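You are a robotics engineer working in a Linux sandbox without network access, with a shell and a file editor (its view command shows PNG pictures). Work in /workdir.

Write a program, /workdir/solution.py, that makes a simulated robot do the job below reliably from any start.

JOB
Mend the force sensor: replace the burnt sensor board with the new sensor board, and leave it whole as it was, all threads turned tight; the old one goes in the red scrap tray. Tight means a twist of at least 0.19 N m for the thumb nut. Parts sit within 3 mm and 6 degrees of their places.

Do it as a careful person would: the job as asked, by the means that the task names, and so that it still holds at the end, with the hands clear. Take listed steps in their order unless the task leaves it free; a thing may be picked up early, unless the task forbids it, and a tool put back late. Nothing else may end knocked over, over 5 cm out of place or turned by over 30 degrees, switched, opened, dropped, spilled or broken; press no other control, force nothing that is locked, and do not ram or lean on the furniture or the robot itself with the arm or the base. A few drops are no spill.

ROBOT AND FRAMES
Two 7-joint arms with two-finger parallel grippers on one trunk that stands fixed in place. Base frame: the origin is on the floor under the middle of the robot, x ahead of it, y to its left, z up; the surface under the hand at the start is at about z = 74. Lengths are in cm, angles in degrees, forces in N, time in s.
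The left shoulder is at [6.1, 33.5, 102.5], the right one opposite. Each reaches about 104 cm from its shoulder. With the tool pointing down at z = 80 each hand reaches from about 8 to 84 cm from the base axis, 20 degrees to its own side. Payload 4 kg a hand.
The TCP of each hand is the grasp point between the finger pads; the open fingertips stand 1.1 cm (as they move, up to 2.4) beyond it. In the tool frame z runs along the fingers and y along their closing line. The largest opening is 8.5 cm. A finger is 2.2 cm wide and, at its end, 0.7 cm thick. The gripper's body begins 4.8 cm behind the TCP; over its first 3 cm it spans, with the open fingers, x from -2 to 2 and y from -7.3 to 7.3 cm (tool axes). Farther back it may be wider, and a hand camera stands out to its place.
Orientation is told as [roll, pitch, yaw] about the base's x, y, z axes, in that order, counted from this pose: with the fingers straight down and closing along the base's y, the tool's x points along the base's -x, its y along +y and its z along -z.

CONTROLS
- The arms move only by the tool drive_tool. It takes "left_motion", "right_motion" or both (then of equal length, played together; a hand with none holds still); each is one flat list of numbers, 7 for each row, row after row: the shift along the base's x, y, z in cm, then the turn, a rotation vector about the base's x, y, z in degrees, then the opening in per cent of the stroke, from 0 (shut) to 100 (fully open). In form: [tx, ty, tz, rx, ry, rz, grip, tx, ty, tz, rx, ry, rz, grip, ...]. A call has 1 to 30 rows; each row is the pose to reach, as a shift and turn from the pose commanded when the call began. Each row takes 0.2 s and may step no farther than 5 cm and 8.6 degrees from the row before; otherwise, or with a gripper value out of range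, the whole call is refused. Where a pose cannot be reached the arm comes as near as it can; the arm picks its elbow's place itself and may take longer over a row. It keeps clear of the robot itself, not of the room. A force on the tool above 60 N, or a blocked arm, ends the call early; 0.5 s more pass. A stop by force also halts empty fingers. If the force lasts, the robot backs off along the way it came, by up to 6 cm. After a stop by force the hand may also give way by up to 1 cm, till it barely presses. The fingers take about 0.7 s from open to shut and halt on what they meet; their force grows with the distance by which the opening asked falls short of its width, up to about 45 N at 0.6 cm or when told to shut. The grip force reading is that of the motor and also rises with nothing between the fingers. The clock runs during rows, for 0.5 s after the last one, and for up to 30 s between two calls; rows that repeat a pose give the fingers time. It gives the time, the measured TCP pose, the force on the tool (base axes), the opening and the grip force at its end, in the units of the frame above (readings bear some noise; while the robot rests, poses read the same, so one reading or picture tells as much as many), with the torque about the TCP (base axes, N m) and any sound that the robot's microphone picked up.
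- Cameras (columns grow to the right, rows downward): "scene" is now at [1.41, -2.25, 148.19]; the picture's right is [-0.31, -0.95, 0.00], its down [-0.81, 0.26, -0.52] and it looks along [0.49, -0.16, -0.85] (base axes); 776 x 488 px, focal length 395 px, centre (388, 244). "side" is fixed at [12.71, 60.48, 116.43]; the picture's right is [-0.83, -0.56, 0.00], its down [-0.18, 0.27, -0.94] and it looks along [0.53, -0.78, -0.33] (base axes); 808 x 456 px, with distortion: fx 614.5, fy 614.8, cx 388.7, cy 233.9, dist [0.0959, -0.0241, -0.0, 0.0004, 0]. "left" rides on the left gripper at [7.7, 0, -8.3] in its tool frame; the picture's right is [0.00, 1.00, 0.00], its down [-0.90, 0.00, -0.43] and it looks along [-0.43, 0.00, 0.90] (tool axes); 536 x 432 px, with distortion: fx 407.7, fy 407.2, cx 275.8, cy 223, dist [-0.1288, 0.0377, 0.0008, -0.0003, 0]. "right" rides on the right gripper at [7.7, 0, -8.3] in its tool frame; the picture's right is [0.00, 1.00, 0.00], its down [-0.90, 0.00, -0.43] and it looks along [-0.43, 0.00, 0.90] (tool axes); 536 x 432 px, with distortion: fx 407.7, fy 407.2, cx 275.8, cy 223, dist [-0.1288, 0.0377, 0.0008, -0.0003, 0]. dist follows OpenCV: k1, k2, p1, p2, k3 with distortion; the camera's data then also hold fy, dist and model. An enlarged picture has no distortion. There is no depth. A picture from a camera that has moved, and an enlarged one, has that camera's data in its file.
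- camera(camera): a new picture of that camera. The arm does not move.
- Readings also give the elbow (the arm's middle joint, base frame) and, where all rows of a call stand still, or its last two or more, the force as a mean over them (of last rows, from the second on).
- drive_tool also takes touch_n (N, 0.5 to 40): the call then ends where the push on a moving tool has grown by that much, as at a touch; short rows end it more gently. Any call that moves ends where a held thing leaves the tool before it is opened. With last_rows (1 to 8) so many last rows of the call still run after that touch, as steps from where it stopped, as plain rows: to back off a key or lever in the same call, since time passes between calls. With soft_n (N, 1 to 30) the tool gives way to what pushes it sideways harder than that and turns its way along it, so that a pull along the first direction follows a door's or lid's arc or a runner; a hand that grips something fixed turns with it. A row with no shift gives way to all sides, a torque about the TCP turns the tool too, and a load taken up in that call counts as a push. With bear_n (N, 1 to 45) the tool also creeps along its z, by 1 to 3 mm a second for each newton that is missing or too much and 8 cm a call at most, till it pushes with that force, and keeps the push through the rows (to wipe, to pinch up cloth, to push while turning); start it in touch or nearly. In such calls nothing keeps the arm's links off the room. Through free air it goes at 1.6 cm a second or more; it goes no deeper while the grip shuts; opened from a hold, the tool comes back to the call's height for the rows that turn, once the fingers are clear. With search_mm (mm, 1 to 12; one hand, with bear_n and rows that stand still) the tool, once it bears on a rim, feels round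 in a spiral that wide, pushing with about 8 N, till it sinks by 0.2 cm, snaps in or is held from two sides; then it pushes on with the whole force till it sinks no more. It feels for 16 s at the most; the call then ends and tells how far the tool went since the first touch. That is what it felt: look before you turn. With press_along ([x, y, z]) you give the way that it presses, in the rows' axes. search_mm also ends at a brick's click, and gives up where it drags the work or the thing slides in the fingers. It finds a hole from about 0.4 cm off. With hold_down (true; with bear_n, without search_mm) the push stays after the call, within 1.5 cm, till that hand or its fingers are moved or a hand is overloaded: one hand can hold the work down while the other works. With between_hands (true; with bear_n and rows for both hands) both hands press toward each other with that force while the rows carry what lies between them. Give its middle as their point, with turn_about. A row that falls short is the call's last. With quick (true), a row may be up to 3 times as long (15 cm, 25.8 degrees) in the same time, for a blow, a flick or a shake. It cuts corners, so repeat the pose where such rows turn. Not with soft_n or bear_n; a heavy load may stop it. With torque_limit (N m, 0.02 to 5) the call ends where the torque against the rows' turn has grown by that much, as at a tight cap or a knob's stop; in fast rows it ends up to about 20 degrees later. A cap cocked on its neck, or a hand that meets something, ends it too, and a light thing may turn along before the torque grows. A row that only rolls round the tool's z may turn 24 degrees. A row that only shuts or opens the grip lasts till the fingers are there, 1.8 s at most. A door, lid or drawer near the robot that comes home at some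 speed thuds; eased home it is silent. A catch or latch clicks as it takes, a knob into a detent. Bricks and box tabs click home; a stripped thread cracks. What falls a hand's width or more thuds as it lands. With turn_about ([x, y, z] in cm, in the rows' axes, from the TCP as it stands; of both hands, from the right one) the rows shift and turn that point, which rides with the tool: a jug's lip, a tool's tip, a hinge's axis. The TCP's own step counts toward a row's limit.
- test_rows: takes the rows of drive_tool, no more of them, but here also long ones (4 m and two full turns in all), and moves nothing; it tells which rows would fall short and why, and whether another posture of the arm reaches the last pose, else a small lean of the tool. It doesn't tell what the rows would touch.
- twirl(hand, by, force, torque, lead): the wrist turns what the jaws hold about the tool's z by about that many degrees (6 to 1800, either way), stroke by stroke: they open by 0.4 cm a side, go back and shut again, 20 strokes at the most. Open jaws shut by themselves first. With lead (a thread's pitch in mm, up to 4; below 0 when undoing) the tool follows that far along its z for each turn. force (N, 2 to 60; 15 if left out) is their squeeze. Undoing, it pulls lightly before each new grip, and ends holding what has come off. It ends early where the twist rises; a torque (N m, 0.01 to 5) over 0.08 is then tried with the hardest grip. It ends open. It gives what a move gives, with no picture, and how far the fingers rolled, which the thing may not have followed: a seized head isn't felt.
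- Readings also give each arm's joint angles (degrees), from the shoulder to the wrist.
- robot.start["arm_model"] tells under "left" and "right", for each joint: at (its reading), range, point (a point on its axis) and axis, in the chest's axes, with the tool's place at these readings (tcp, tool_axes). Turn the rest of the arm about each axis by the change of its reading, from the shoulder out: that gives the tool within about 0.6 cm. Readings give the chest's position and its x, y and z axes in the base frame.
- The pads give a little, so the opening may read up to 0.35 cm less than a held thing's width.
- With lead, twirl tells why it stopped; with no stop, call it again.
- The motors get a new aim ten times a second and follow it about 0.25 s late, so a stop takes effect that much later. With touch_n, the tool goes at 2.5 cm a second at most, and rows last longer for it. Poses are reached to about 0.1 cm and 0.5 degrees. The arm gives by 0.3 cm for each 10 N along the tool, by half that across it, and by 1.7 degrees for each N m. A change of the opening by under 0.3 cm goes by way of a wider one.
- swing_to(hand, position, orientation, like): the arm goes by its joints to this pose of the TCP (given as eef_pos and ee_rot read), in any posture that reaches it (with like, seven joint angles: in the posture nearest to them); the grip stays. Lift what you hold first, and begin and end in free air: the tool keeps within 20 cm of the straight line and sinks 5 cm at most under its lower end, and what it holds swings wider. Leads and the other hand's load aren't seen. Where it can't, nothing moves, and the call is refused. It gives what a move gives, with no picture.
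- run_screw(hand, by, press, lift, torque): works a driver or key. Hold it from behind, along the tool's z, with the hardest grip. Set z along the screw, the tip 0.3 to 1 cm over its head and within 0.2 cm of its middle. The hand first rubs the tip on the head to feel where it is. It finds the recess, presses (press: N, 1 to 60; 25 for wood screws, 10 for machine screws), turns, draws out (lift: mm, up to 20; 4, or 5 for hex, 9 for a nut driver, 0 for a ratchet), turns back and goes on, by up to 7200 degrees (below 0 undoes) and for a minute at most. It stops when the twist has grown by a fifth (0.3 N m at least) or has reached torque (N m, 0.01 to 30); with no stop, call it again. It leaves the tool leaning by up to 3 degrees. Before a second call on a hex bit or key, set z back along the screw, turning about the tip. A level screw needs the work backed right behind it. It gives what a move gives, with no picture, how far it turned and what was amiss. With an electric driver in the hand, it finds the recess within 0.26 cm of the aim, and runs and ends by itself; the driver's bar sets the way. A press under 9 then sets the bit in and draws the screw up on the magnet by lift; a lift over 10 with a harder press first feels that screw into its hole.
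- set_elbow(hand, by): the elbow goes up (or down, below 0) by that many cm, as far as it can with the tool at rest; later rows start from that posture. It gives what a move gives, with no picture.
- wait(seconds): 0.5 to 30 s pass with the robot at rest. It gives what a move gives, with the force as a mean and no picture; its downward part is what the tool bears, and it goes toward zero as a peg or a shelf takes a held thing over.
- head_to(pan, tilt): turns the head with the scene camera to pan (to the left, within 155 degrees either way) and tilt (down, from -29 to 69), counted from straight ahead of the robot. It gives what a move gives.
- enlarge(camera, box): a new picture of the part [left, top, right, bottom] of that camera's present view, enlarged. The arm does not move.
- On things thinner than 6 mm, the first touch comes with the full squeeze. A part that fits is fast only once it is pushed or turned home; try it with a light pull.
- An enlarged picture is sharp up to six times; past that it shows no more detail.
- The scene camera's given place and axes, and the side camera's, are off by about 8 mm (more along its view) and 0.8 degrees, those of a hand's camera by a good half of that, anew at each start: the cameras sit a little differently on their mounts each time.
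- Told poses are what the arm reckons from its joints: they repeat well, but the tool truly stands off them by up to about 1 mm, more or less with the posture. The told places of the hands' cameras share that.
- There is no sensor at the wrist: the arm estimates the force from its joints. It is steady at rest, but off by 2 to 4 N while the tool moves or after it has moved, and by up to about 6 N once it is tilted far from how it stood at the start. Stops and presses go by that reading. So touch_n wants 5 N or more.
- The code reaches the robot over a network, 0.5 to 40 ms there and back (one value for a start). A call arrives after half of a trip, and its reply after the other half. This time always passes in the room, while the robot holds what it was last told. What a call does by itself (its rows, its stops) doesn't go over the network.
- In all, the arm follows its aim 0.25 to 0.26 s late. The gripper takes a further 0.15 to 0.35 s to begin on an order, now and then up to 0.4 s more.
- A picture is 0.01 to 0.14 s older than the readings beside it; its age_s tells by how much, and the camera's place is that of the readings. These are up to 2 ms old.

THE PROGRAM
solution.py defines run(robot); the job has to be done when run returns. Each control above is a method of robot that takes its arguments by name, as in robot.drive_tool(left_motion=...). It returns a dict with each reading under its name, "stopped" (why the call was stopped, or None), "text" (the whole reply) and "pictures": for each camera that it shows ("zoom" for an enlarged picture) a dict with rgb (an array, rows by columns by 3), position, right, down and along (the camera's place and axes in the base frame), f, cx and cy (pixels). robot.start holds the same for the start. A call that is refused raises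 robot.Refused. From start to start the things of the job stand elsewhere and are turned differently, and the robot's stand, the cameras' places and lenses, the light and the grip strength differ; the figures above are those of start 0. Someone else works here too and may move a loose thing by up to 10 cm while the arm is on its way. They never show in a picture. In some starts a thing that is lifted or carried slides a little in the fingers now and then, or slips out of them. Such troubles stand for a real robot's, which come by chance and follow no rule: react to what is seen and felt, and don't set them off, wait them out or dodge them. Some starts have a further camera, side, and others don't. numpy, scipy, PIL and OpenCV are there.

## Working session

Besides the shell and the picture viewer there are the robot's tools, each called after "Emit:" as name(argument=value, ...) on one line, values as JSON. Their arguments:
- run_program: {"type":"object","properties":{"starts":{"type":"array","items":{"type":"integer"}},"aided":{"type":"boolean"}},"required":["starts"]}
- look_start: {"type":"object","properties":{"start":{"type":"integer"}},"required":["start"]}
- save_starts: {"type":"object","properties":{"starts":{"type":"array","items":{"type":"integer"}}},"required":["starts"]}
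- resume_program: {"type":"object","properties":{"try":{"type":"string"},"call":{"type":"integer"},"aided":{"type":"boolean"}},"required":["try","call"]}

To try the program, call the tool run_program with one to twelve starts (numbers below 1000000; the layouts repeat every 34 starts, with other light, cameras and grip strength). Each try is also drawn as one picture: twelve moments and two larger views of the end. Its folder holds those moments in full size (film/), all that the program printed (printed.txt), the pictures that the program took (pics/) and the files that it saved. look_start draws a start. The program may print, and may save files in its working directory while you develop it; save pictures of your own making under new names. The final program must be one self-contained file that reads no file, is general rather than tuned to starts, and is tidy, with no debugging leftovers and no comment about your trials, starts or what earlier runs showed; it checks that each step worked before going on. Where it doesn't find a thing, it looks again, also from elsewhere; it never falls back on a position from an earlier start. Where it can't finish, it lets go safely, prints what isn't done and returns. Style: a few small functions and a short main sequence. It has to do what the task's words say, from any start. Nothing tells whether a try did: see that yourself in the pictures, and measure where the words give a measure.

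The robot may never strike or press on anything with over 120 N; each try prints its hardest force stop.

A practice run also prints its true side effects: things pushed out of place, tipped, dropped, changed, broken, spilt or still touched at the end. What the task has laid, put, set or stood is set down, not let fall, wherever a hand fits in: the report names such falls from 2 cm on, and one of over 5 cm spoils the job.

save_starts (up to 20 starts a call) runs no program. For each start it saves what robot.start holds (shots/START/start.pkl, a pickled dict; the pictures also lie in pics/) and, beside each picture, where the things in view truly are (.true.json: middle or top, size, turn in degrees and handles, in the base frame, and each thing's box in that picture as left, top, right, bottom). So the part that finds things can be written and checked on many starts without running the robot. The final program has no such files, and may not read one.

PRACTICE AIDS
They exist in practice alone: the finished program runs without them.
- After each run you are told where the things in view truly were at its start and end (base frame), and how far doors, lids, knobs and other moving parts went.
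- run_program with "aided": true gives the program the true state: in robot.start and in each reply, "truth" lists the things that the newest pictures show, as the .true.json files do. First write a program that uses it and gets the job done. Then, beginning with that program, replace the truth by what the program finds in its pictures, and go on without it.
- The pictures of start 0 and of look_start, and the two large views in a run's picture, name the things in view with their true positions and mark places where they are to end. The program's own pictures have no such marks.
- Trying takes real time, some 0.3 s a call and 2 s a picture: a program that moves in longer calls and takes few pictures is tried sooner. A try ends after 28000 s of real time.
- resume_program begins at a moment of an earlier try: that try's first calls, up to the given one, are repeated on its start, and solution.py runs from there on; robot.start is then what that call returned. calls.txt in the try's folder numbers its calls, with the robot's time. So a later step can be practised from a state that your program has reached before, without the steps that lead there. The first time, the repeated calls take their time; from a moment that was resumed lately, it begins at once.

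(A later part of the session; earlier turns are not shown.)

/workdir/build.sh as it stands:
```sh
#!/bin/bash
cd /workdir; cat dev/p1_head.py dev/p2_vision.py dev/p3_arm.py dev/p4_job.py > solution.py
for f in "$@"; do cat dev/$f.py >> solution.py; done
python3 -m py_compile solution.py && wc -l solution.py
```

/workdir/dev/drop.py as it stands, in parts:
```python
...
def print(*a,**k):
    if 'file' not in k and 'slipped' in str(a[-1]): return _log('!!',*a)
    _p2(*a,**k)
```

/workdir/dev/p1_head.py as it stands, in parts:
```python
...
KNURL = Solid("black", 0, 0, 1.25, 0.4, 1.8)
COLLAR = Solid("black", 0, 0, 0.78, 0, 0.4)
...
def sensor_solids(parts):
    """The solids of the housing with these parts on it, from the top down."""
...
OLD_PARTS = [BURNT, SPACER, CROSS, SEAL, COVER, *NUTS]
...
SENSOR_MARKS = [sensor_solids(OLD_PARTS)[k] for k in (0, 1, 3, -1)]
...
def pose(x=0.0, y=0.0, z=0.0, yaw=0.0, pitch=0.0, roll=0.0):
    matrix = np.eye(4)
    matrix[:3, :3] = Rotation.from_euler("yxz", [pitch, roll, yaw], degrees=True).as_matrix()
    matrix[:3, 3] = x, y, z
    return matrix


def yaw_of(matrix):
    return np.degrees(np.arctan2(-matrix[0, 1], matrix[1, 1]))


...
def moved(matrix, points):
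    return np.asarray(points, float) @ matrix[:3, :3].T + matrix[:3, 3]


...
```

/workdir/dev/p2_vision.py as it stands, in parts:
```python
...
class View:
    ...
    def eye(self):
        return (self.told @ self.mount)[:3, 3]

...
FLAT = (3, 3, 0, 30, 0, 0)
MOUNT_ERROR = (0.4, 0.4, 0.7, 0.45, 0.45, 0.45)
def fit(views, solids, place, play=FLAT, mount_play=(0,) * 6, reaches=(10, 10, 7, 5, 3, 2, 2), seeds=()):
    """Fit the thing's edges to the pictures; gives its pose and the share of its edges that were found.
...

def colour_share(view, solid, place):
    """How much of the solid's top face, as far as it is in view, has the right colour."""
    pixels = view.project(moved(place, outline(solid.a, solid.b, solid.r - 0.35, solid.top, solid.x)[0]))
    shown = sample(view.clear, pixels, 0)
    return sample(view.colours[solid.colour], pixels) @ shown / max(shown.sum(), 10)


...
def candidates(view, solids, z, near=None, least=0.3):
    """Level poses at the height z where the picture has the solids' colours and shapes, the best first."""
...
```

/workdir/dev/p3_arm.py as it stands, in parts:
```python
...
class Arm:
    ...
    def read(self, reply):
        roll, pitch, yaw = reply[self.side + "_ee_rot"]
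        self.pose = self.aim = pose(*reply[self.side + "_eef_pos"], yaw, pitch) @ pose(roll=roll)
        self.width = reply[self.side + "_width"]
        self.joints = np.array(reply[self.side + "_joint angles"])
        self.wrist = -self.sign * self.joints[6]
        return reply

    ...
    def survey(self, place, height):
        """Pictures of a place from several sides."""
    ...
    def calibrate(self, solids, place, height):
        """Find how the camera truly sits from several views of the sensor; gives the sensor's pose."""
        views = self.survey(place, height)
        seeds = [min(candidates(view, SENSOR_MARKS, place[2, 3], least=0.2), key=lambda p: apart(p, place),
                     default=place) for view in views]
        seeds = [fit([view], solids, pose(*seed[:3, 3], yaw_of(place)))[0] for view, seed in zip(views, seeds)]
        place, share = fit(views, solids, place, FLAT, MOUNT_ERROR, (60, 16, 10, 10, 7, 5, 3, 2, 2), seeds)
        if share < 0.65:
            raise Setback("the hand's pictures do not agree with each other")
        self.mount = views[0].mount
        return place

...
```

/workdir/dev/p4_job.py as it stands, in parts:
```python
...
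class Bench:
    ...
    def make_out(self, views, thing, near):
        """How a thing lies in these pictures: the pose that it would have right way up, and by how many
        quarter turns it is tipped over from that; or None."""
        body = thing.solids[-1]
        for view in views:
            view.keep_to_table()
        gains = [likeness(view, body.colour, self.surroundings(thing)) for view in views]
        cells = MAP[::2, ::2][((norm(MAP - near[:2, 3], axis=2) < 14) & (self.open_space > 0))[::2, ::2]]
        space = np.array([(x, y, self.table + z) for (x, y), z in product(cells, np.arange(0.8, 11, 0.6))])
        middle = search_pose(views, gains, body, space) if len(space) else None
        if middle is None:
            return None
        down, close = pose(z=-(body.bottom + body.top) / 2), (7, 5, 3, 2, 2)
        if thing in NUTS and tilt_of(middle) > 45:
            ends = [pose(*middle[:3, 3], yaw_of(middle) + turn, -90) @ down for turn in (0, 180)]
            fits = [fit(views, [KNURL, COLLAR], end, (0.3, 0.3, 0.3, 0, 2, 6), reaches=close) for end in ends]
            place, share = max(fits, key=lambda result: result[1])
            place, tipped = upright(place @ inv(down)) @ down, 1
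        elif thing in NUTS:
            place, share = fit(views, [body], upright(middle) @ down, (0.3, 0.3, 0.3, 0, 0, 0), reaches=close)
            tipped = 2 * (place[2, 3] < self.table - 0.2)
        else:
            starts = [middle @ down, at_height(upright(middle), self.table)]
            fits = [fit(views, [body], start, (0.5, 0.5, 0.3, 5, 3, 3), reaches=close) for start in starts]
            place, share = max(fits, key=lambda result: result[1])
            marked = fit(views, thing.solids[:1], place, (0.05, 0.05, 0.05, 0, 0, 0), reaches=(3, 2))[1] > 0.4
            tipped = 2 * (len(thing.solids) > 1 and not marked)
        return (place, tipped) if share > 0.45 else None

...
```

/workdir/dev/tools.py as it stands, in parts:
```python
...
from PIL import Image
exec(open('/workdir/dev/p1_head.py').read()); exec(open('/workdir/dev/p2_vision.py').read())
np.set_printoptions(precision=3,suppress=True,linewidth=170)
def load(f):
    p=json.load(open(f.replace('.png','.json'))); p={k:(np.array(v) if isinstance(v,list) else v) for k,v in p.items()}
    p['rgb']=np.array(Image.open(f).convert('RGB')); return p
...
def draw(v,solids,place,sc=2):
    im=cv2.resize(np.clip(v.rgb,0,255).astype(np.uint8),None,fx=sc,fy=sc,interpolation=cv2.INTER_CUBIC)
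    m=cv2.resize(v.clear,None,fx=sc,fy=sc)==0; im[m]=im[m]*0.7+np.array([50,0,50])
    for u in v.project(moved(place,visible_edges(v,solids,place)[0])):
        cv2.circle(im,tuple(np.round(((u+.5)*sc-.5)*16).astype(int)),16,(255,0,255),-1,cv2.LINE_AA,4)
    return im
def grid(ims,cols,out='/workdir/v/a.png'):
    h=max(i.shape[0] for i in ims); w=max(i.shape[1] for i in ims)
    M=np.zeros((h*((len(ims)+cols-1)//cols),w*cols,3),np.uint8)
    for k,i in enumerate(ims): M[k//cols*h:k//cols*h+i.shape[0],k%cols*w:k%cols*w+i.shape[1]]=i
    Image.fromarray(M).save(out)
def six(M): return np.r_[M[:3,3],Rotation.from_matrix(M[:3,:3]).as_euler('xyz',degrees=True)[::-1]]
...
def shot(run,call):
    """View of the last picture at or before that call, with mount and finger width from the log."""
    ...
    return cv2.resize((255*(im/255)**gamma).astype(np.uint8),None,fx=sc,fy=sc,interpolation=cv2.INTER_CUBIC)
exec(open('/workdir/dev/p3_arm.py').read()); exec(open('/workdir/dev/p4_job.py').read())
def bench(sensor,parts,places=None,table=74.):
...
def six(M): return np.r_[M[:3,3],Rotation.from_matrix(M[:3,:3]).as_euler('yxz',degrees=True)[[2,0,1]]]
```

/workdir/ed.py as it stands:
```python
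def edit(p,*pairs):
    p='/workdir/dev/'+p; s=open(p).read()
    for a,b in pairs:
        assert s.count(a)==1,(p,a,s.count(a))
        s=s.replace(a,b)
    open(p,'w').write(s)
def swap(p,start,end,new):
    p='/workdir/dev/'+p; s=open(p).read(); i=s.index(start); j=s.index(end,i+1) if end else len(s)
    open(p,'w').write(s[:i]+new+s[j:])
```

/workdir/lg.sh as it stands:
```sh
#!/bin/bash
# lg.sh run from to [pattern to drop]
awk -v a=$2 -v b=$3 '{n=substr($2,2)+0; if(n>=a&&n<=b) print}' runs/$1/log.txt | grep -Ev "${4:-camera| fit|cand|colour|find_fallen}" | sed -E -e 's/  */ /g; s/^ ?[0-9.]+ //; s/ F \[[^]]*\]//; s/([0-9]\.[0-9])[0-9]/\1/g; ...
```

```bash
cd /workdir && grep -h "calibrate" runs/01[589]_*/log.txt | sed -E 's/  */ /g' | awk '{print}' | sed -E 's/.*calibrate (left|right).*\] (\[[^]]*\]) *$/\1 \2/' | column -c 200
cat > cal.py <<'E'
exec(open('dev/tools.py').read())
def cases():
    out=[]
    for f in sorted(glob.glob('runs/01[89]_*/log.txt')):
        run=f.split('/')[1]; cams=[]; n=0
        for l in open(f):
            m=re.match(r' *[\d.]+ #(\d+)',l)
            if ' camera {' in l: cams.append(int(m[1]))
            if 'calibrate' in l or ('do not agree' in l and n==0):
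                n+=1; out.append((run,cams[-5:]))
    return out
C=cases()
def views_of(c,err):
    vs=[shot(c[0],k) for k in c[1]]
    for v in vs: v.mount=err
    return vs
E
cat > t.py <<'E'
exec(open('cal.py').read())
c=[c for c in C if c[0]=='019_start8'][0]
vs=views_of(c,np.eye(4)); solids=sensor_solids(OLD_PARTS)
ims=[]
for v in vs[1:]:
    p=candidates(v,SENSOR_MARKS,74,least=.2)[0]
    for z in (-1.5,-.75,0,.75,1.5):
        p=candidates(v,SENSOR_MARKS,74+z,least=.2)[0]
        q,s=fit([v],solids,p,(3,3,1,30,1,1)); print(z,six(q),round(s,2))
    ims.append(draw(v,solids,q,1))
grid(ims,2)
E
python3 t.py
```

```text
-1.5 [64.125  0.563 72.239 89.416 -0.855  0.023] 0.89
-0.75 [64.175  0.425 72.348 89.765 -0.349 -0.162] 0.88
0 [64.433 -0.896 73.787 92.764  0.674  0.753] 0.42
0.75 [ 64.99   -1.311  74.386 100.187   0.107   1.01 ] 0.31
1.5 [65.357 -1.73  75.505 97.161 -0.407 -0.218] 0.24
-1.5 [63.839 -0.203 72.325 89.741 -0.676  0.219] 0.87
-0.75 [63.882 -0.231 72.433 89.428 -0.182  0.339] 0.79
0 [64.149 -0.345 73.001 90.124  0.483  1.494] 0.66
0.75 [64.9   -0.575 74.019 90.151  1.877 -0.126] 0.47
1.5 [65.185 -0.205 74.394 88.668 -0.827 -0.548] 0.44
-1.5 [64.542 -0.693 72.282 89.581 -0.282  0.747] 0.93
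-0.75 [64.765 -0.135 72.903 88.338 -0.077  0.952] 0.54
0 [65.128  0.569 73.681 91.299 -0.39  -0.986] 0.34
0.75 [65.371  1.235 74.387 87.482 -0.92   0.375] 0.33
1.5 [65.371  1.589 75.398 90.03  -0.696  0.76 ] 0.28
-1.5 [64.749 -0.778 72.361 90.082 -0.205 -0.105] 0.94
-0.75 [64.722 -0.517 72.803 90.816  1.391 -1.44 ] 0.63
0 [64.75   0.724 74.005 90.568 -0.307 -3.51 ] 0.37
0.75 [63.633  1.011 74.457 90.307  0.688  2.436] 0.25
1.5 [63.544  1.271 75.372 89.982  0.806 -0.879] 0.29bash: column: command not found
```

```bash
cd /workdir && grep -h "calibrate" runs/01[589]_*/log.txt | sed -E 's/  */ /g' | sed -E 's/.*calibrate (left|right).*\] (\[[^]]*\]) *$/\2/' | paste - - - -
python3 - <<'E'
from ed import *
swap('p3_arm.py','        views = self.survey(place, height)\n','        place, share = fit(views, solids, place, FLAT, MOUNT','''        views, seeds = self.survey(place, height), []
        for view in views:
            starts = [pose(*start[:3, 3], yaw_of(place)) for error in (-2, -1, 0, 1, 2)
                      for start in candidates(view, SENSOR_MARKS, place[2, 3] + error, place, least=0.2)[:1]]
            seeds.append(best_fit([view], solids, starts + [place], (3, 3, 1, 30, 1, 1))[0])
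''')
edit('p2_vision.py',('''def colour_share(view''','''def best_fit(views, solids, starts, *args, **options):
    return max((fit(views, solids, start, *args, **options) for start in starts), key=lambda result: result[1])


def colour_share(view'''))
edit('p4_job.py',('''            fits = [fit(views, [KNURL, COLLAR], end, (0.3, 0.3, 0.3, 0, 2, 6), reaches=close) for end in ends]
            place, share = max(fits, key=lambda result: result[1])
''','''            place, share = best_fit(views, [KNURL, COLLAR], ends, (0.3, 0.3, 0.3, 0, 2, 6), reaches=close)
'''),('''            fits = [fit(views, [body], start, (0.5, 0.5, 0.3, 5, 3, 3), reaches=close) for start in starts]
            place, share = max(fits, key=lambda result: result[1])
''','''            place, share = best_fit(views, [body], starts, (0.5, 0.5, 0.3, 5, 3, 3), reaches=close)
'''))
E
cat > t.py <<'E'
exec(open('cal.py').read())
rng=np.random.default_rng(0); solids=sensor_solids(OLD_PARTS)
for c in C[::2]+[c for c in C if c[0]=='019_start8']:
    true=shot(c[0],c[1][0]).mount
    err=true@pose(*(rng.normal(size=6)*np.array(MOUNT_ERROR)*1.7)) if c[0]!='019_start8' else true
    vs=views_of(c,err); t=time.time()
    a=Arm.__new__(Arm); a.survey=lambda p,h:vs[1:]
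    cl=candidates(vs[0],SENSOR_MARKS,74,least=.2)
    try:
        p=a.calibrate(solids,fit(vs[:1],solids,cl[0])[0],0)
        print(c[0],six(inv(true)@err).round(1),'->',six(inv(true)@a.mount).round(2),round(fit(vs[1:],solids,p)[1],2),round(time.time()-t,1))
    except Exception as e: print(c[0],six(inv(true)@err),e)
E
python3 t.py
```

```text
[ 0.07 0.17 0.33 -0.29 -0.38 -0.19]	[-0.05 -0.12 -0.57 -0.05 -0.11 0.13]	[-0. 0.23 0.06 -0.17 -0.45 -0.28]	[-0.46 0.17 -0.37 -0.25 0.75 0.1 ]
[ 0.12 0.2 0.29 0.5 -0.16 -0.27]	[-0.08 -0.12 0.3 0.3 -0.06 0.45]	[-0.25 0.01 0.26 -0.02 0.7 0.12]	[ 0.28 -0.33 0.02 0.09 0.08 -0.1 ]
[ 0.03 0.26 -0.05 0.43 -0.26 -0.38]	[ 0.12 -0.24 -0.01 -0.56 -0.27 0.01]	[-0.14 0.05 0. -0. 0.24 -0.3 ]	[-0.11 -0.03 -0.31 -0.89 0.89 0.01]
[ 0.21 0.33 -0.31 0.16 -0.02 -0.23]	[ 0.09 -0.16 -0.75 0.66 0.24 -0.31]	[-0.33 0.45 0.18 0.25 0.2 -0.41]	[-0.19 -0.03 -0.32 -0.08 0.06 -0.52]
[ 0.11 0.28 0.39 0.15 -0.32 0.07]	[ 0.55 0.24 -0.63 -0.03 0.12 -0.1 ]	[-0.01 0.12 0.06 -0.08 -0.12 -0.08]	[-0.64 0.11 -1.03 -0.46 0.21 -0.11]
[ 0.28 -0.2 -0.16 -0.58 0.32 -0.01]	[-0.26 -0.36 -0.29 0.25 0.17 -0.02]	[ 0.09 -0.5 0.33 0.06 0.03 -0.17]	[ 0.2 -0.35 1.17 0.19 -0.32 -0.2 ]
[0.04 0.25 0.14 0.38 0.12 0.21]	[ 0.46 -0.27 -0.06 0.31 -0.02 0.44]	[-0.05 -0.07 0.29 0.35 -0. -0.22]	[-0.08 -0.03 -0.3 -0.94 0.8 0.04]
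[ 0.34 -0.01 0.15 0.05 -0.54 -0.13]	[-0.02 -0.73 0.76 -0. 0.02 -0.71]	[-0.16 0.17 -0.69 -0.47 0.35 -0.14]	[ 0.3 0.03 0.35 0.39 -0.04 0.57]
[-0.44 -0.14 0.63 0.97 -0.11 -0.42]	[ 0.22 0.37 -0.02 -0.78 0.38 0.18]	[ 0.59 0.22 -0.64 0.2 -0.02 -0.14]	[ 0.13 -0.32 1.15 0.27 -0.18 -0.13]
[ 0.02 -0.47 0.34 -0.24 0.23 -0.04]	[ 0.09 -0.51 -0.17 -0.47 -0.24 0.49]	[-0.05 -0.03 0.34 1.09 0.14 0.12]	[-0.43 0.53 -0.74 -0.54 -0.02 0.41]
[-0.25 -0.13 -0.69 -0.03 0.26 -0.1 ]	[-0.06 -0.84 -0.41 -0.66 0.17 -0.43]	[-0.07 -0.12 0.27 -0.52 -0.29 -0. ]	[-0.06 0.02 1.06 -0. 0.46 0.68]
[-0.33 -0.35 -0.37 -0.21 0.15 -0.04]	[-0.18 0.13 -0.54 0.18 -0.15 0.05]	[ 0.04 -0.08 0.72 -0.19 -0.28 -0.42]	
018_start10 [ 0.1 -0.1  0.8  0.1 -0.4  0.3] -> [ 0.    0.    0.    0.01  0.   -0.01] 0.94 26.0
018_start11 [ 0.9  0.6 -0.8 -1.  -0.5  0. ] -> [ 0.03  0.04 -0.04 -0.06 -0.13  0.04] 0.86 25.4
018_start13 [-1.6 -0.1 -1.5 -0.6 -0.4 -0.2] -> [ 0.03 -0.01  0.02 -0.07 -0.08 -0.02] 0.93 25.4
018_start15 [ 0.3  0.7 -0.2  1.  -0.5  0.3] -> [ 0.01  0.01 -0.01  0.01 -0.03  0.01] 0.92 25.7
018_start16 [ 0.6  0.1 -0.9 -0.7 -0.4  0.2] -> [ 0.01 -0.    0.02 -0.05 -0.02  0.02] 0.91 25.6
018_start17 [-0.7 -0.1 -0.2  0.4  0.2  0.3] -> [-0.06  0.02 -0.03  0.11  0.18  0.02] 0.93 24.9
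018_start19 [-0.4 -0.1  0.9  1.1 -1.   1.2] -> [ 0.01  0.01  0.01  0.09 -0.04  0.03] 0.89 25.9
018_start6 [ 0.9  0.5  0.3 -0.2  1.1  1.5] -> [ 0.01  0.06 -0.03 -0.08 -0.03  0.13] 0.91 27.5
018_start8 [ 1.2  0.9  0.4 -0.9 -0.   0.5] -> [-0.01  0.01  0.04 -0.13  0.03  0.09] 0.9 27.3
018_start9 [-0.876  0.269  0.512  0.532 -0.906 -0.506] list index out of range
019_start12 [-0.3 -0.8  2.1 -0.4  0.3 -0.2] -> [-0.01 -0.01  0.01 -0.03  0.02 -0.01] 0.92 26.8
019_start16 [ 1.1  0.9  0.8 -1.7  0.   0.5] -> [-0.    0.01  0.02 -0.22  0.01  0.06] 0.92 27.1
019_start18 [ 0.7 -0.4  2.2 -1.  -0.5  0.7] -> [ 0.    0.02 -0.02  0.   -0.03  0.03] 0.89 27.2
019_start20 [ 0.   1.4  0.2 -0.5 -0.3 -0.8] -> [-0.01  0.02 -0.03 -0.03  0.01 -0.  ] 0.9 27.4
019_start21 [-0.9  0.4  0.7  1.  -0.6  1.3] -> [ 0.02  0.05 -0.06  0.04 -0.08  0.08] 0.92 27.3
019_start22 [-0.2  1.1 -0.5 -0.6  0.2  0.8] -> [-0.   -0.    0.04 -0.04  0.02  0.05] 0.91 27.5
019_start24 [ 0.1 -0.4 -1.6 -1.1  0.4  0.8] -> [ 0.    0.    0.02 -0.08 -0.02  0.02] 0.91 27.4
019_start8 [ 0.  0.  0. -0.  0.  0.] -> [-0.31  0.08 -1.75 -0.62  0.38 -0.18] 0.89 27.3
```

```bash
cd /workdir && python3 - <<'E'
from ed import *
swap('p3_arm.py','            starts = [pose(*start[:3, 3], yaw_of(place))','        place, share = fit(views, solids, place, FLAT, MOUNT','''            rough = (candidates(view, SENSOR_MARKS, place[2, 3], place, least=0.2) + [place])[0]
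            ray = moved(rough, (0, 0, 7)) - view.eye
            starts = [pose(*(rough[:3, 3] + ray * error / ray[2]), yaw_of(place)) for error in (-2, -1, 0, 1, 2)]
            seeds.append(best_fit([view], solids, starts, (3, 3, 1, 30, 1, 1))[0])
''')
E
sed -i 's/C\[::2\]/C[1::2]/' t.py; python3 t.py
```

```text
018_start10 [ 0.085 -0.09   0.762  0.08  -0.41   0.277] list index out of range
018_start12 [ 0.9  0.6 -0.8 -1.  -0.5  0. ] -> [ 0.03  0.02 -0.01 -0.08 -0.09  0.06] 0.91 9.0
018_start13 [-1.581 -0.149 -1.483 -0.56  -0.416 -0.242] list index out of range
018_start15 [ 0.28   0.709 -0.153  1.045 -0.509  0.269] list index out of range
018_start16 [ 0.614  0.064 -0.885 -0.705 -0.35   0.168] list index out of range
018_start17 [-0.687 -0.142 -0.189  0.414  0.164  0.272] list index out of range
018_start3 [-0.4 -0.1  0.9  1.1 -1.   1.2] -> [-0.01  0.02  0.01  0.01  0.05  0.05] 0.9 8.7
018_start6 [ 0.915  0.531  0.315 -0.24   1.115  1.5  ] list index out of range
018_start9 [ 1.2  0.9  0.4 -0.9 -0.   0.5] -> [ 0.09  0.07 -0.05 -0.08 -0.32  0.19] 0.89 8.7
019_start12 [-0.9  0.3  0.5  0.5 -0.9 -0.5] -> [ 0.01  0.    0.02 -0.   -0.04  0.01] 0.92 8.5
019_start16 [-0.3 -0.8  2.1 -0.4  0.3 -0.2] -> [-0.04  0.09  0.05 -0.1   0.11  0.26] 0.92 8.9
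019_start18 [ 1.1  0.9  0.8 -1.7  0.   0.5] -> [ 0.08  0.08 -0.04 -0.37 -0.24  0.24] 0.87 8.6
019_start20 [ 0.7 -0.4  2.2 -1.  -0.5  0.7] -> [ 0.02  0.02 -0.01 -0.17 -0.05  0.02] 0.95 8.0
019_start21 [ 0.   1.4  0.2 -0.5 -0.3 -0.8] -> [ 0.01  0.02 -0.06 -0.09 -0.03 -0.03] 0.92 10.1
019_start22 [-0.9  0.4  0.7  1.  -0.6  1.3] -> [ 0.01  0.09  0.06  0.15 -0.11  0.34] 0.87 10.3
019_start24 [-0.2  1.1 -0.5 -0.6  0.2  0.8] -> [ 0.    0.02  0.01 -0.03  0.01  0.06] 0.89 10.1
019_start8 [ 0.  0.  0. -0.  0.  0.] -> [-0.31  0.08 -1.75 -0.61  0.4  -0.19] 0.89 9.8
019_start8 [ 0.  0.  0. -0.  0.  0.] -> [-0.31  0.08 -1.75 -0.61  0.4  -0.19] 0.89 9.5
```

```bash
cd /workdir && grep -nE "DROP|!!|>> (take_off|put_on|screw_on|scrap|drag_clear|turn_over|tip_over)" runs/019_start20/log.txt | sed -E 's/^[0-9]+: *[0-9.]+ //; s/  */ /g' | cut -c1-120 | uniq -f1 | head -70
```

```text
#30 >> take_off first thumb nut
#92 >> take_off second thumb nut
#155 >> take_off tool plate
#161 DROP tool plate [ 4.67 -3.46 14.3 0. -0.06 -0.11]
#163 !! Setback: the tool plate slipped out of the fingers
#166 >> take_off tool plate
#175 >> take_off dust seal
#181 DROP dust seal [ 2.32 -1.72 14.3 0.04 -0. -0.09]
#183 !! Setback: the dust seal slipped out of the fingers
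#185 >> take_off dust seal
#194 >> take_off measuring cross
#200 !! Setback: the measuring cross slipped out of the fingers
#203 >> take_off measuring cross
#225 DROP measuring cross [ 6.74 -5.31 14.3 0.03 -0.06 -0.61]
#227 !! Setback: the measuring cross slipped out of the fingers
#231 >> take_off measuring cross
#240 >> drag_clear measuring cross
#356 !! Setback: the measuring cross does not come to lie right
#359 >> take_off measuring cross
#368 >> take_off spacer frame
#379 >> take_off burnt sensor board
#390 >> scrap burnt sensor board
#402 !! Setback: the burnt sensor board slipped out of the fingers
#405 >> scrap burnt sensor board
#438 >> put_on new sensor board
#447 DROP new sensor board [ 3.75 1.7 14.3 -15.65 -0. -0.01]
#449 !! Setback: the new sensor board slipped out of the fingers
#452 >> put_on new sensor board
#468 >> turn_over 
#479 !! Setback: the left arm does not get where it should
#491 >> put_on new sensor board
#507 >> turn_over 
#544 !! Setback: the new sensor board slipped out of the fingers
#546 >> put_on new sensor board
#558 >> drag_clear new sensor board
#668 !! Setback: the new sensor board does not come to lie right
#670 >> put_on new sensor board
#682 >> drag_clear new sensor board
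#714 >> put_on spacer frame
#731 >> put_on measuring cross
#748 >> put_on dust seal
#750 >> drag_clear dust seal
#763 DROP dust seal [ 1.47 -4.06 14.3 -65.35 -0.04 -0.01]
#765 !! Setback: the dust seal slipped out of the fingers
#767 >> put_on dust seal
#797 >> drag_clear dust seal
#1016 !! Setback: the dust seal does not come to lie right
#1018 >> put_on dust seal
#1030 >> drag_clear dust seal
#1141 !! Setback: the dust seal does not come to lie right
#1144 >> put_on dust seal
#1194 !! Setback: the dust seal does not go onto the studs
#1203 >> put_on dust seal
#1250 !! Setback: the dust seal does not sit in its place
#1252 >> put_on dust seal
#1266 >> drag_clear dust seal
#1309 !! Setback: the dust seal does not go onto the studs
#1318 >> put_on dust seal
#1368 !! Setback: the dust seal does not go onto the studs
#1377 >> put_on dust seal
#1427 !! Setback: the dust seal does not go onto the studs
#1437 >> put_on dust seal
#1487 !! Setback: the dust seal does not go onto the studs
#1496 >> put_on dust seal
#1546 !! Setback: the dust seal does not go onto the studs
#1554 !! Not done: put on the dust seal; put on the tool plate; screw the first thumb nut tight; screw the second thumb 
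```

```bash
cd /workdir && ./build.sh && W=150 ./lg.sh 019_start20 227 300 'camera| fit|cand|colour|find_fallen|drive . [0-9]+ \[' | head -60
```

```text
1226 solution.py
#227 drive r 1 [60.9 -21.3 85.5] [-0.5 -0.1 -89.2] w 0.0 35.1 j [35 77 99]
#227 !! Setback: the cross slipped out of the fingers
#227 >> recover 
#228 wait {'seconds': 1}
#229 drive r 2 [60.9 -21.3 88.2] [-0.4 -0.1 -89.2] w 0.0 34.4 j [35 76 98]
#230 drive r 10 [35.9 -45.9 101.9] [0.0 0.2 -90.2] w 0.0 34.3 j [49 108 120]
#231 swing r 0 {'position': [36.0 -46.0 102.0] 'orientation': [0 0 -90] 'like': [-24 5 0 107 0 69 114]} [35.9 -45.9 102.0] [-0.2 0.2 -90.1] w 0.0 34.3
#231 >> take_off cross
#231 >> set_right cross
#233 drive r 21 [65.8 -16.0 91.2] [0.5 -0.2 100.6] w 8.5 0.1 j [23 55 -85]
#235 drive r 10 [66.9 -17.0 95.3] [0.1 0.0 -179.1] w 8.5 0.0 j [6 48 -12]
#237 drive r 11 [69.5 -17.9 91.2] [0.2 -0.3 -89.1] w 8.5 0.2 j [-12 44 73]
#239 drive r 2 [62.4 -18.1 91.3] [0.5 -0.3 -89.3] w 8.5 0.1 j [-13 67 69]
#240 make_out [] cross -> [[ 64.5 -15.0 75.9 -65.7 -0.4 21.1]0] [([64.3 -15.1 76.5] -66.0 22)]
#240 >> drag_clear cross
#241 drive r 10 [63.7 -15.3 88.2] [-0.1 12.3 -156.7] w 4.0 0.0 j [2 82 10]
#242 drive r 24 {'touch_n': 6} [63.7 -15.4 79.4] [-0.1 12.2 -156.6] w 4.0 0.0 j [1 86 11] TOUCH
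#243 drive r 19 {'touch_n': 6} [63.7 -15.4 79.4] [-0.2 12.0 -157.0] w 4.0 0.0 j [1 86 10] TOUCH
#244 drive r 28 {'bear_n': 8} [60.5 -16.6 78.1] [-0.2 12.6 -157.0] w 4.0 0.8 j [0 94 12]
#245 drive r 3 [60.3 -16.7 87.8] [-0.2 12.1 -157.1] w 4.0 0.0 j [1 90 10]
#246 drive r 11 [36.0 -46.0 102.0] [0.2 -0.2 -90.1] w 4.0 0.0 j [-8 107 113]
#248 drive r 21 [65.2 -15.0 91.2] [0.1 0.0 100.8] w 8.4 0.1 j [20 57 -87]
#250 drive r 10 [66.4 -16.1 95.1] [0.0 0.0 -178.8] w 8.4 0.1 j [2 49 -13]
#252 drive r 11 [68.9 -17.0 91.2] [0.2 -0.2 -89.1] w 8.4 0.1 j [-15 45 71]
#254 drive r 2 [61.9 -17.1 91.2] [0.2 -0.2 -89.3] w 8.4 0.1 j [-16 67 67]
#255 make_out [] cross -> [[ 64.4 -15.0 75.9 -65.6 -0.2 20.8]0] [([64.2 -15.1 76.5] -66.0 22)]
#255 >> drag_clear cross
#256 drive r 10 [63.7 -15.4 88.3] [-0.3 11.8 -156.5] w 4.0 0.1 j [-1 81 9]
#257 drive r 24 {'touch_n': 6} [63.7 -15.3 79.4] [-0.3 11.8 -156.3] w 4.0 0.1 j [-1 85 9] TOUCH
#258 drive r 19 {'touch_n': 6} [63.7 -15.3 79.4] [-0.3 11.8 -156.3] w 4.0 0.0 j [-1 85 9] TOUCH
#259 drive r 29 {'bear_n': 8} [60.4 -16.7 78.1] [0.1 12.1 -156.2] w 4.0 0.2 j [-1 94 10]
#260 drive r 3 [60.2 -16.9 88.0] [0.2 11.9 -156.2] w 4.0 0.1 j [-1 90 9]
#261 drive r 11 [36.0 -46.0 101.9] [-0.1 0.0 -90.0] w 4.0 0.1 j [-11 106 112]
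#263 drive r 21 [64.9 -14.8 91.3] [-0.2 0.1 100.8] w 8.5 0.1 j [18 58 -88]
#265 drive r 10 [66.1 -15.7 95.2] [0.0 0.3 -179.4] w 8.5 0.0 j [1 50 -15]
#267 drive r 11 [68.6 -16.7 91.3] [0.0 -0.1 -89.1] w 8.5 0.0 j [-17 46 70]
#269 drive r 2 [61.5 -16.9 91.2] [0.1 -0.1 -89.3] w 8.5 0.1 j [-18 68 66]
#270 make_out [] cross -> [[ 64.3 -15.0 75.8 -65.7 -0.1 20.2]0] [([64.2 -15.2 76.5] -66.0 21)]
#270 >> drag_clear cross
#271 drive r 10 [63.6 -15.3 88.2] [-0.3 12.1 -156.4] w 4.0 0.1 j [-2 81 8]
#272 drive r 24 {'touch_n': 6} [63.5 -15.4 79.4] [-0.2 12.1 -156.3] w 4.0 0.1 j [-2 86 8] TOUCH
#273 drive r 19 {'touch_n': 6} [63.5 -15.4 79.4] [-0.2 12.1 -156.3] w 4.0 0.1 j [-2 86 8] TOUCH
#274 drive r 29 {'bear_n': 8} [60.4 -16.8 78.0] [-0.2 12.5 -156.3] w 4.0 0.7 j [-3 94 9]
#275 drive r 3 [60.1 -16.9 87.9] [0.0 12.1 -156.2] w 4.0 0.2 j [-3 90 8]
#276 drive r 11 [36.0 -45.9 102.0] [0.1 0.0 -90.0] w 4.0 0.0 j [-13 106 112]
#278 drive r 21 [64.9 -14.7 91.2] [0.1 0.0 100.6] w 8.4 0.0 j [18 57 -88]
#280 drive r 10 [66.1 -15.7 95.3] [-0.1 -0.1 -179.1] w 8.4 0.1 j [1 49 -14]
#282 drive r 11 [68.6 -16.6 91.1] [-0.2 0.0 -89.1] w 8.4 0.1 j [-17 46 70]
#284 drive r 2 [61.6 -16.8 91.3] [0.1 0.0 -89.4] w 8.4 0.0 j [-18 68 66]
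#285 make_out [] cross -> [[ 64.3 -15.1 75.8 -64.9 -0.3 20.2]0] [([64.1 -15.1 76.5] -65.0 21)]
#285 >> drag_clear cross
#286 drive r 10 [63.6 -15.4 88.2] [0.0 12.0 -156.1] w 4.0 0.0 j [-2 81 8]
#287 drive r 24 {'touch_n': 6} [63.5 -15.4 79.4] [0.0 12.0 -155.9] w 4.0 0.1 j [-2 86 8] TOUCH
#288 drive r 19 {'touch_n': 6} [63.5 -15.4 78.6] [0.0 11.9 -155.9] w 4.0 0.1 j [-2 86 8] TOUCH
#289 drive r 14 {'touch_n': 6} [63.5 -15.4 78.6] [0.0 11.9 -155.9] w 4.0 0.4 j [-2 86 8] TOUCH
#290 drive r 28 {'bear_n': 8} [60.5 -16.8 78.1] [-0.2 12.8 -156.0] w 4.0 0.4 j [-3 95 9]
#291 drive r 3 [60.1 -16.9 87.6] [0.0 12.0 -155.9] w 4.0 0.0 j [-3 90 8]
#292 drive r 12 [36.0 -45.9 101.9] [-0.2 0.1 -90.2] w 4.0 0.0 j [-13 106 112]
#294 drive r 21 [64.9 -14.5 91.3] [0.0 0.0 100.7] w 8.5 0.0 j [18 58 -88]
#296 drive r 10 [66.0 -15.4 95.2] [0.2 0.1 -179.0] w 8.5 0.1 j [1 50 -15]
```

Emit:
run_program(starts=[8,25,26])

```text
start 8: the program ran to its end; ended at 995 s after 462 calls; force stops 0; side effects: none; picture: runs/020_start8/film.png
truly, at the start (base frame, cm): new sensor board middle [72.8, -18.8, 74.5], turned -71.0 degrees; spacer frame middle [64.5, 0.0, 78.5], turned -90.0 degrees; measuring cross middle [64.5, 0.0, 79.6], turned -90.0 degrees; dust seal middle [64.5, 0.0, 80.6], turned -90.0 degrees; tool plate middle [64.5, 0.0, 82.0], turned -90.0 degrees; thumb nut middle [64.5, 3.8, 83.0], turned -90.0 degrees; thumb nut middle [64.5, -3.8, 83.0], turned -90.0 degrees; burnt sensor board middle [64.5, 0.0, 77.5], turned -90.0 degrees; red scrap tray top [76.0, 30.0, 74.4], turned -90.0 degrees; sensor housing middle [64.5, 0.0, 78.5], turned -90.0 degrees; tennis ball middle [67.4, -40.4, 77.7], turned -79.0 degrees; white dish middle [67.4, -40.4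, 75.2], turned -79.0 degrees; red scrap tray middle [76.0, 30.0, 75.5], turned -90.0 degrees
truly, at the end (base frame, cm): new sensor board middle [64.3, 0.0, 77.5], turned -91.0 degrees; spacer frame middle [64.3, 0.0, 78.5], turned -91.0 degrees; measuring cross middle [64.3, 0.0, 79.6], turned 89.0 degrees; dust seal middle [64.3, 0.0, 80.6], turned -91.0 degrees; tool plate middle [64.3, 0.0, 82.0], turned -91.0 degrees; thumb nut middle [64.3, 3.8, 83.0], turned -53.0 degrees; thumb nut middle [64.2, -3.8, 83.0], turned -12.0 degrees; burnt sensor board middle [75.9, 30.0, 74.9], turned -90.0 degrees; red scrap tray top [76.0, 30.0, 74.4], turned -90.0 degrees; tennis ball middle [67.4, -40.4, 77.7], turned -79.0 degrees; white dish middle [67.4, -40.4, 75.2], turned -79.0 degrees
The force sensor is mended.

start 25: the program ran to its end; ended at 985 s after 467 calls; force stops 0; side effects: none; picture: runs/020_start25/film.png
truly, at the start (base frame, cm): new sensor board middle [64.2, 1.4, 74.5], turned 144.0 degrees; spacer frame middle [64.5, -10.0, 78.5], turned -90.0 degrees; measuring cross middle [64.5, -10.0, 79.6], turned -90.0 degrees; dust seal middle [64.5, -10.0, 80.6], turned -90.0 degrees; tool plate middle [64.5, -10.0, 82.0], turned -90.0 degrees; thumb nut middle [64.5, -6.2, 83.0], turned -90.0 degrees; thumb nut middle [64.5, -13.8, 83.0], turned -90.0 degrees; burnt sensor board middle [64.5, -10.0, 77.5], turned -90.0 degrees; red scrap tray top [76.0, 20.0, 74.4], turned -90.0 degrees; sensor housing middle [64.5, -10.0, 78.5], turned -90.0 degrees; tennis ball middle [82.6, -39.1, 77.7], turned -107.0 degrees
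truly, at the end (base frame, cm): new sensor board middle [64.3, -10.0, 77.5], turned 90.0 degrees; spacer frame middle [64.3, -10.0, 78.5], turned 90.0 degrees; measuring cross middle [64.3, -10.0, 79.6], turned -90.0 degrees; dust seal middle [64.3, -10.0, 80.6], turned -90.0 degrees; tool plate middle [64.3, -10.0, 82.0], turned -90.0 degrees; thumb nut middle [64.4, -6.2, 83.0], turned 113.0 degrees; thumb nut middle [64.4, -13.8, 83.0], turned -41.0 degrees; burnt sensor board middle [76.1, 20.0, 74.9], turned -90.0 degrees; red scrap tray top [76.0, 20.0, 74.4], turned -90.0 degrees
Setback: the measuring cross slipped out of the fingers
The force sensor is mended.

start 26: the program ran to its end; ended at 966 s after 445 calls; force stops 0; side effects: none; picture: runs/020_start26/film.png
truly, at the start (base frame, cm): new sensor board middle [59.4, -32.5, 74.5], turned -161.0 degrees; spacer frame middle [64.5, -15.0, 78.5], turned -90.0 degrees; measuring cross middle [64.5, -15.0, 79.6], turned -90.0 degrees; dust seal middle [64.5, -15.0, 80.6], turned -90.0 degrees; tool plate middle [64.5, -15.0, 82.0], turned -90.0 degrees; thumb nut middle [64.5, -11.2, 83.0], turned -90.0 degrees; thumb nut middle [64.5, -18.8, 83.0], turned -90.0 degrees; burnt sensor board middle [64.5, -15.0, 77.5], turned -90.0 degrees; red scrap tray top [76.0, 15.0, 74.4], turned -90.0 degrees; tennis ball middle [70.3, -49.4, 77.7], turned -84.0 degrees; white dish middle [70.3, -49.4, 75.2], turned -84.0 degrees; sensor housing middle [64.5, -15.0, 78.5], turned -90.0 degrees; red scrap tray middle [76.0, 15.0, 75.5], turned -90.0 degrees
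truly, at the end (base frame, cm): new sensor board middle [64.6, -15.0, 77.5], turned -91.0 degrees; spacer frame middle [64.6, -15.0, 78.5], turned 89.0 degrees; measuring cross middle [64.6, -15.0, 79.6], turned -91.0 degrees; dust seal middle [64.6, -15.0, 80.6], turned 89.0 degrees; tool plate middle [64.6, -15.0, 82.0], turned 89.0 degrees; thumb nut middle [64.7, -11.2, 83.0], turned 80.0 degrees; thumb nut middle [64.5, -18.8, 83.0], turned 105.0 degrees; burnt sensor board middle [75.9, 14.9, 74.9], turned -90.0 degrees; red scrap tray top [76.0, 15.0, 74.4], turned -90.0 degrees; tennis ball middle [70.3, -49.4, 77.7], turned -84.0 degrees; white dish middle [70.3, -49.4, 75.2], turned -84.0 degrees
The force sensor is mended.
```

```bash
cd /workdir && ls runs/020_start25/pics | grep png | tr '\n' ' ' | cut -c1-1500; cat shots/25/pics/000_scene.true.json | head -c 1500; ls runs | head -30; ls v | head -50
```

```text
000_left.png 000_right.png 000_scene.png 000_side.png 005_scene.png 014_left.png 016_left.png 019_left.png 021_left.png 023_left.png 027_right.png 030_right.png 032_right.png 035_right.png 037_right.png 040_right.png 118_right.png 190_right.png 202_right.png 214_right.png 225_scene.png 227_right.png 229_right.png 231_right.png 233_right.png 235_right.png 248_right.png 262_left.png 265_left.png 267_left.png 273_left.png 280_left.png 284_right.png 286_right.png 298_right.png 300_right.png 308_right.png 315_right.png 317_right.png 320_right.png 326_right.png 333_right.png 335_right.png 337_right.png 344_right.png 351_right.png 353_right.png 355_right.png 361_right.png 369_right.png 371_right.png 373_right.png 379_right.png 386_right.png 388_right.png 390_right.png 397_right.png 452_right.png 454_right.png 456_right.png 462_right.png 517_right.png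 
{"time_s": 0.0, "things": [{"name": "new sensor board", "centre": [64.2, 1.4, 74.5], "size": [11.0, 5.8, 1.0], "yaw": 144.0, "tilt": 0, "foot_top_z": [74.0, 75.0], "box": [387, 251, 421, 281]}, {"name": "spacer frame", "centre": [64.5, -10.0, 78.5], "size": [10.4, 5.2, 1.0], "yaw": -90.0, "tilt": 0, "foot_top_z": [78.0, 79.0], "box": [429, 261, 467, 269]}, {"name": "measuring cross", "centre": [64.5, -10.0, 79.6], "size": [11.0, 5.8, 1.2], "yaw": -90.0, "tilt": 0, "foot_top_z": [79.0, 80.2], "box": [428, 252, 471, 268]}, {"name": "dust seal", "centre": [64.5, -10.0, 80.6], "size": [10.4, 5.2, 0.9], "yaw": -90.0, "tilt": 0, "foot_top_z": [80.2, 81.1], "box": [430, 255, 469, 264]}, {"name": "tool plate", "centre": [64.5, -10.0, 82.0], "size": [10.8, 5.6, 1.8], "yaw": -90.0, "tilt": 0, "foot_top_z": [81.1, 82.9], "box": [429, 242, 472, 262]}, {"name": "thumb nut", "centre": [64.5, -6.2, 83.0], "size": [2.6, 2.6, 1.8], "yaw": -90.0, "tilt": 0, "foot_top_z": [82.1, 83.9], "box": [431, 241, 442, 252]}, {"name": "thumb nut", "centre": [64.5, -13.8, 83.0], "size": [2.6, 2.6, 1.8], "yaw": -90.0, "tilt": 0, "foot_top_z": [82.1, 83.9], "box": [461, 243, 472, 254]}, {"name": "burnt sensor board", "centre": [64.5, -10.0, 77.5], "size": [11.0, 5.8, 1.0], "yaw": -90.0, "tilt": 0, "foot_top_z": [77.0, 78.0], "box": [427, 259, 469, 273]}, {"name": "red scrap tray", "top": [76.0, 20.0, 74.4], "size": [15.8, 10.3], "yaw": -90.0}, {"name": "sensor housing", "centre": [64.5, -10.0, 78.5], "size":003_start0
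004_start0
005_start0
006_start0
007_start0
008_start1
008_start14
008_start19
008_start23
008_start3
008_start7
009_start0
009_start4
010_start0
010_start4
011_start0
011_start1
011_start14
011_start19
012_start0
012_start19
013_start19
014_start19
015_start0
015_start1
015_start14
015_start19
015_start2
015_start23
015_start3
a.png
b.png
```

View /workdir/runs/020_start25/film.png

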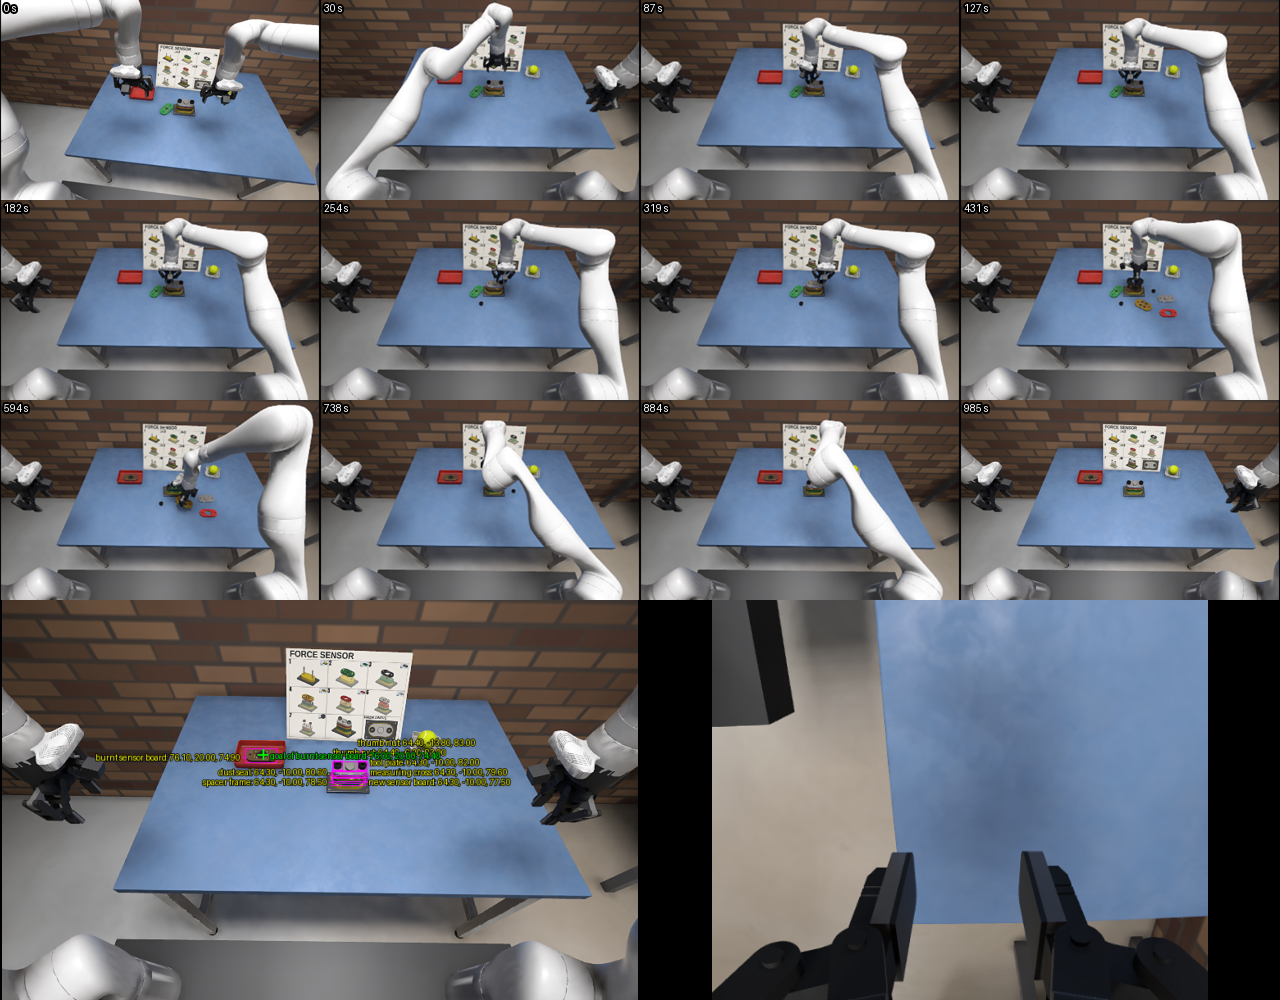

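```bash
cd /workdir && python3 - <<'E'
exec(open('dev/tools.py').read())
ims=[load(f'runs/020_start25/pics/{k}.png')['rgb'] for k in '267_left 300_right 320_right 335_right 353_right 371_right'.split()]
grid([(255*(i/255)**.7).astype(np.uint8) for i in ims],3)
E
```

```text
(no output)
```

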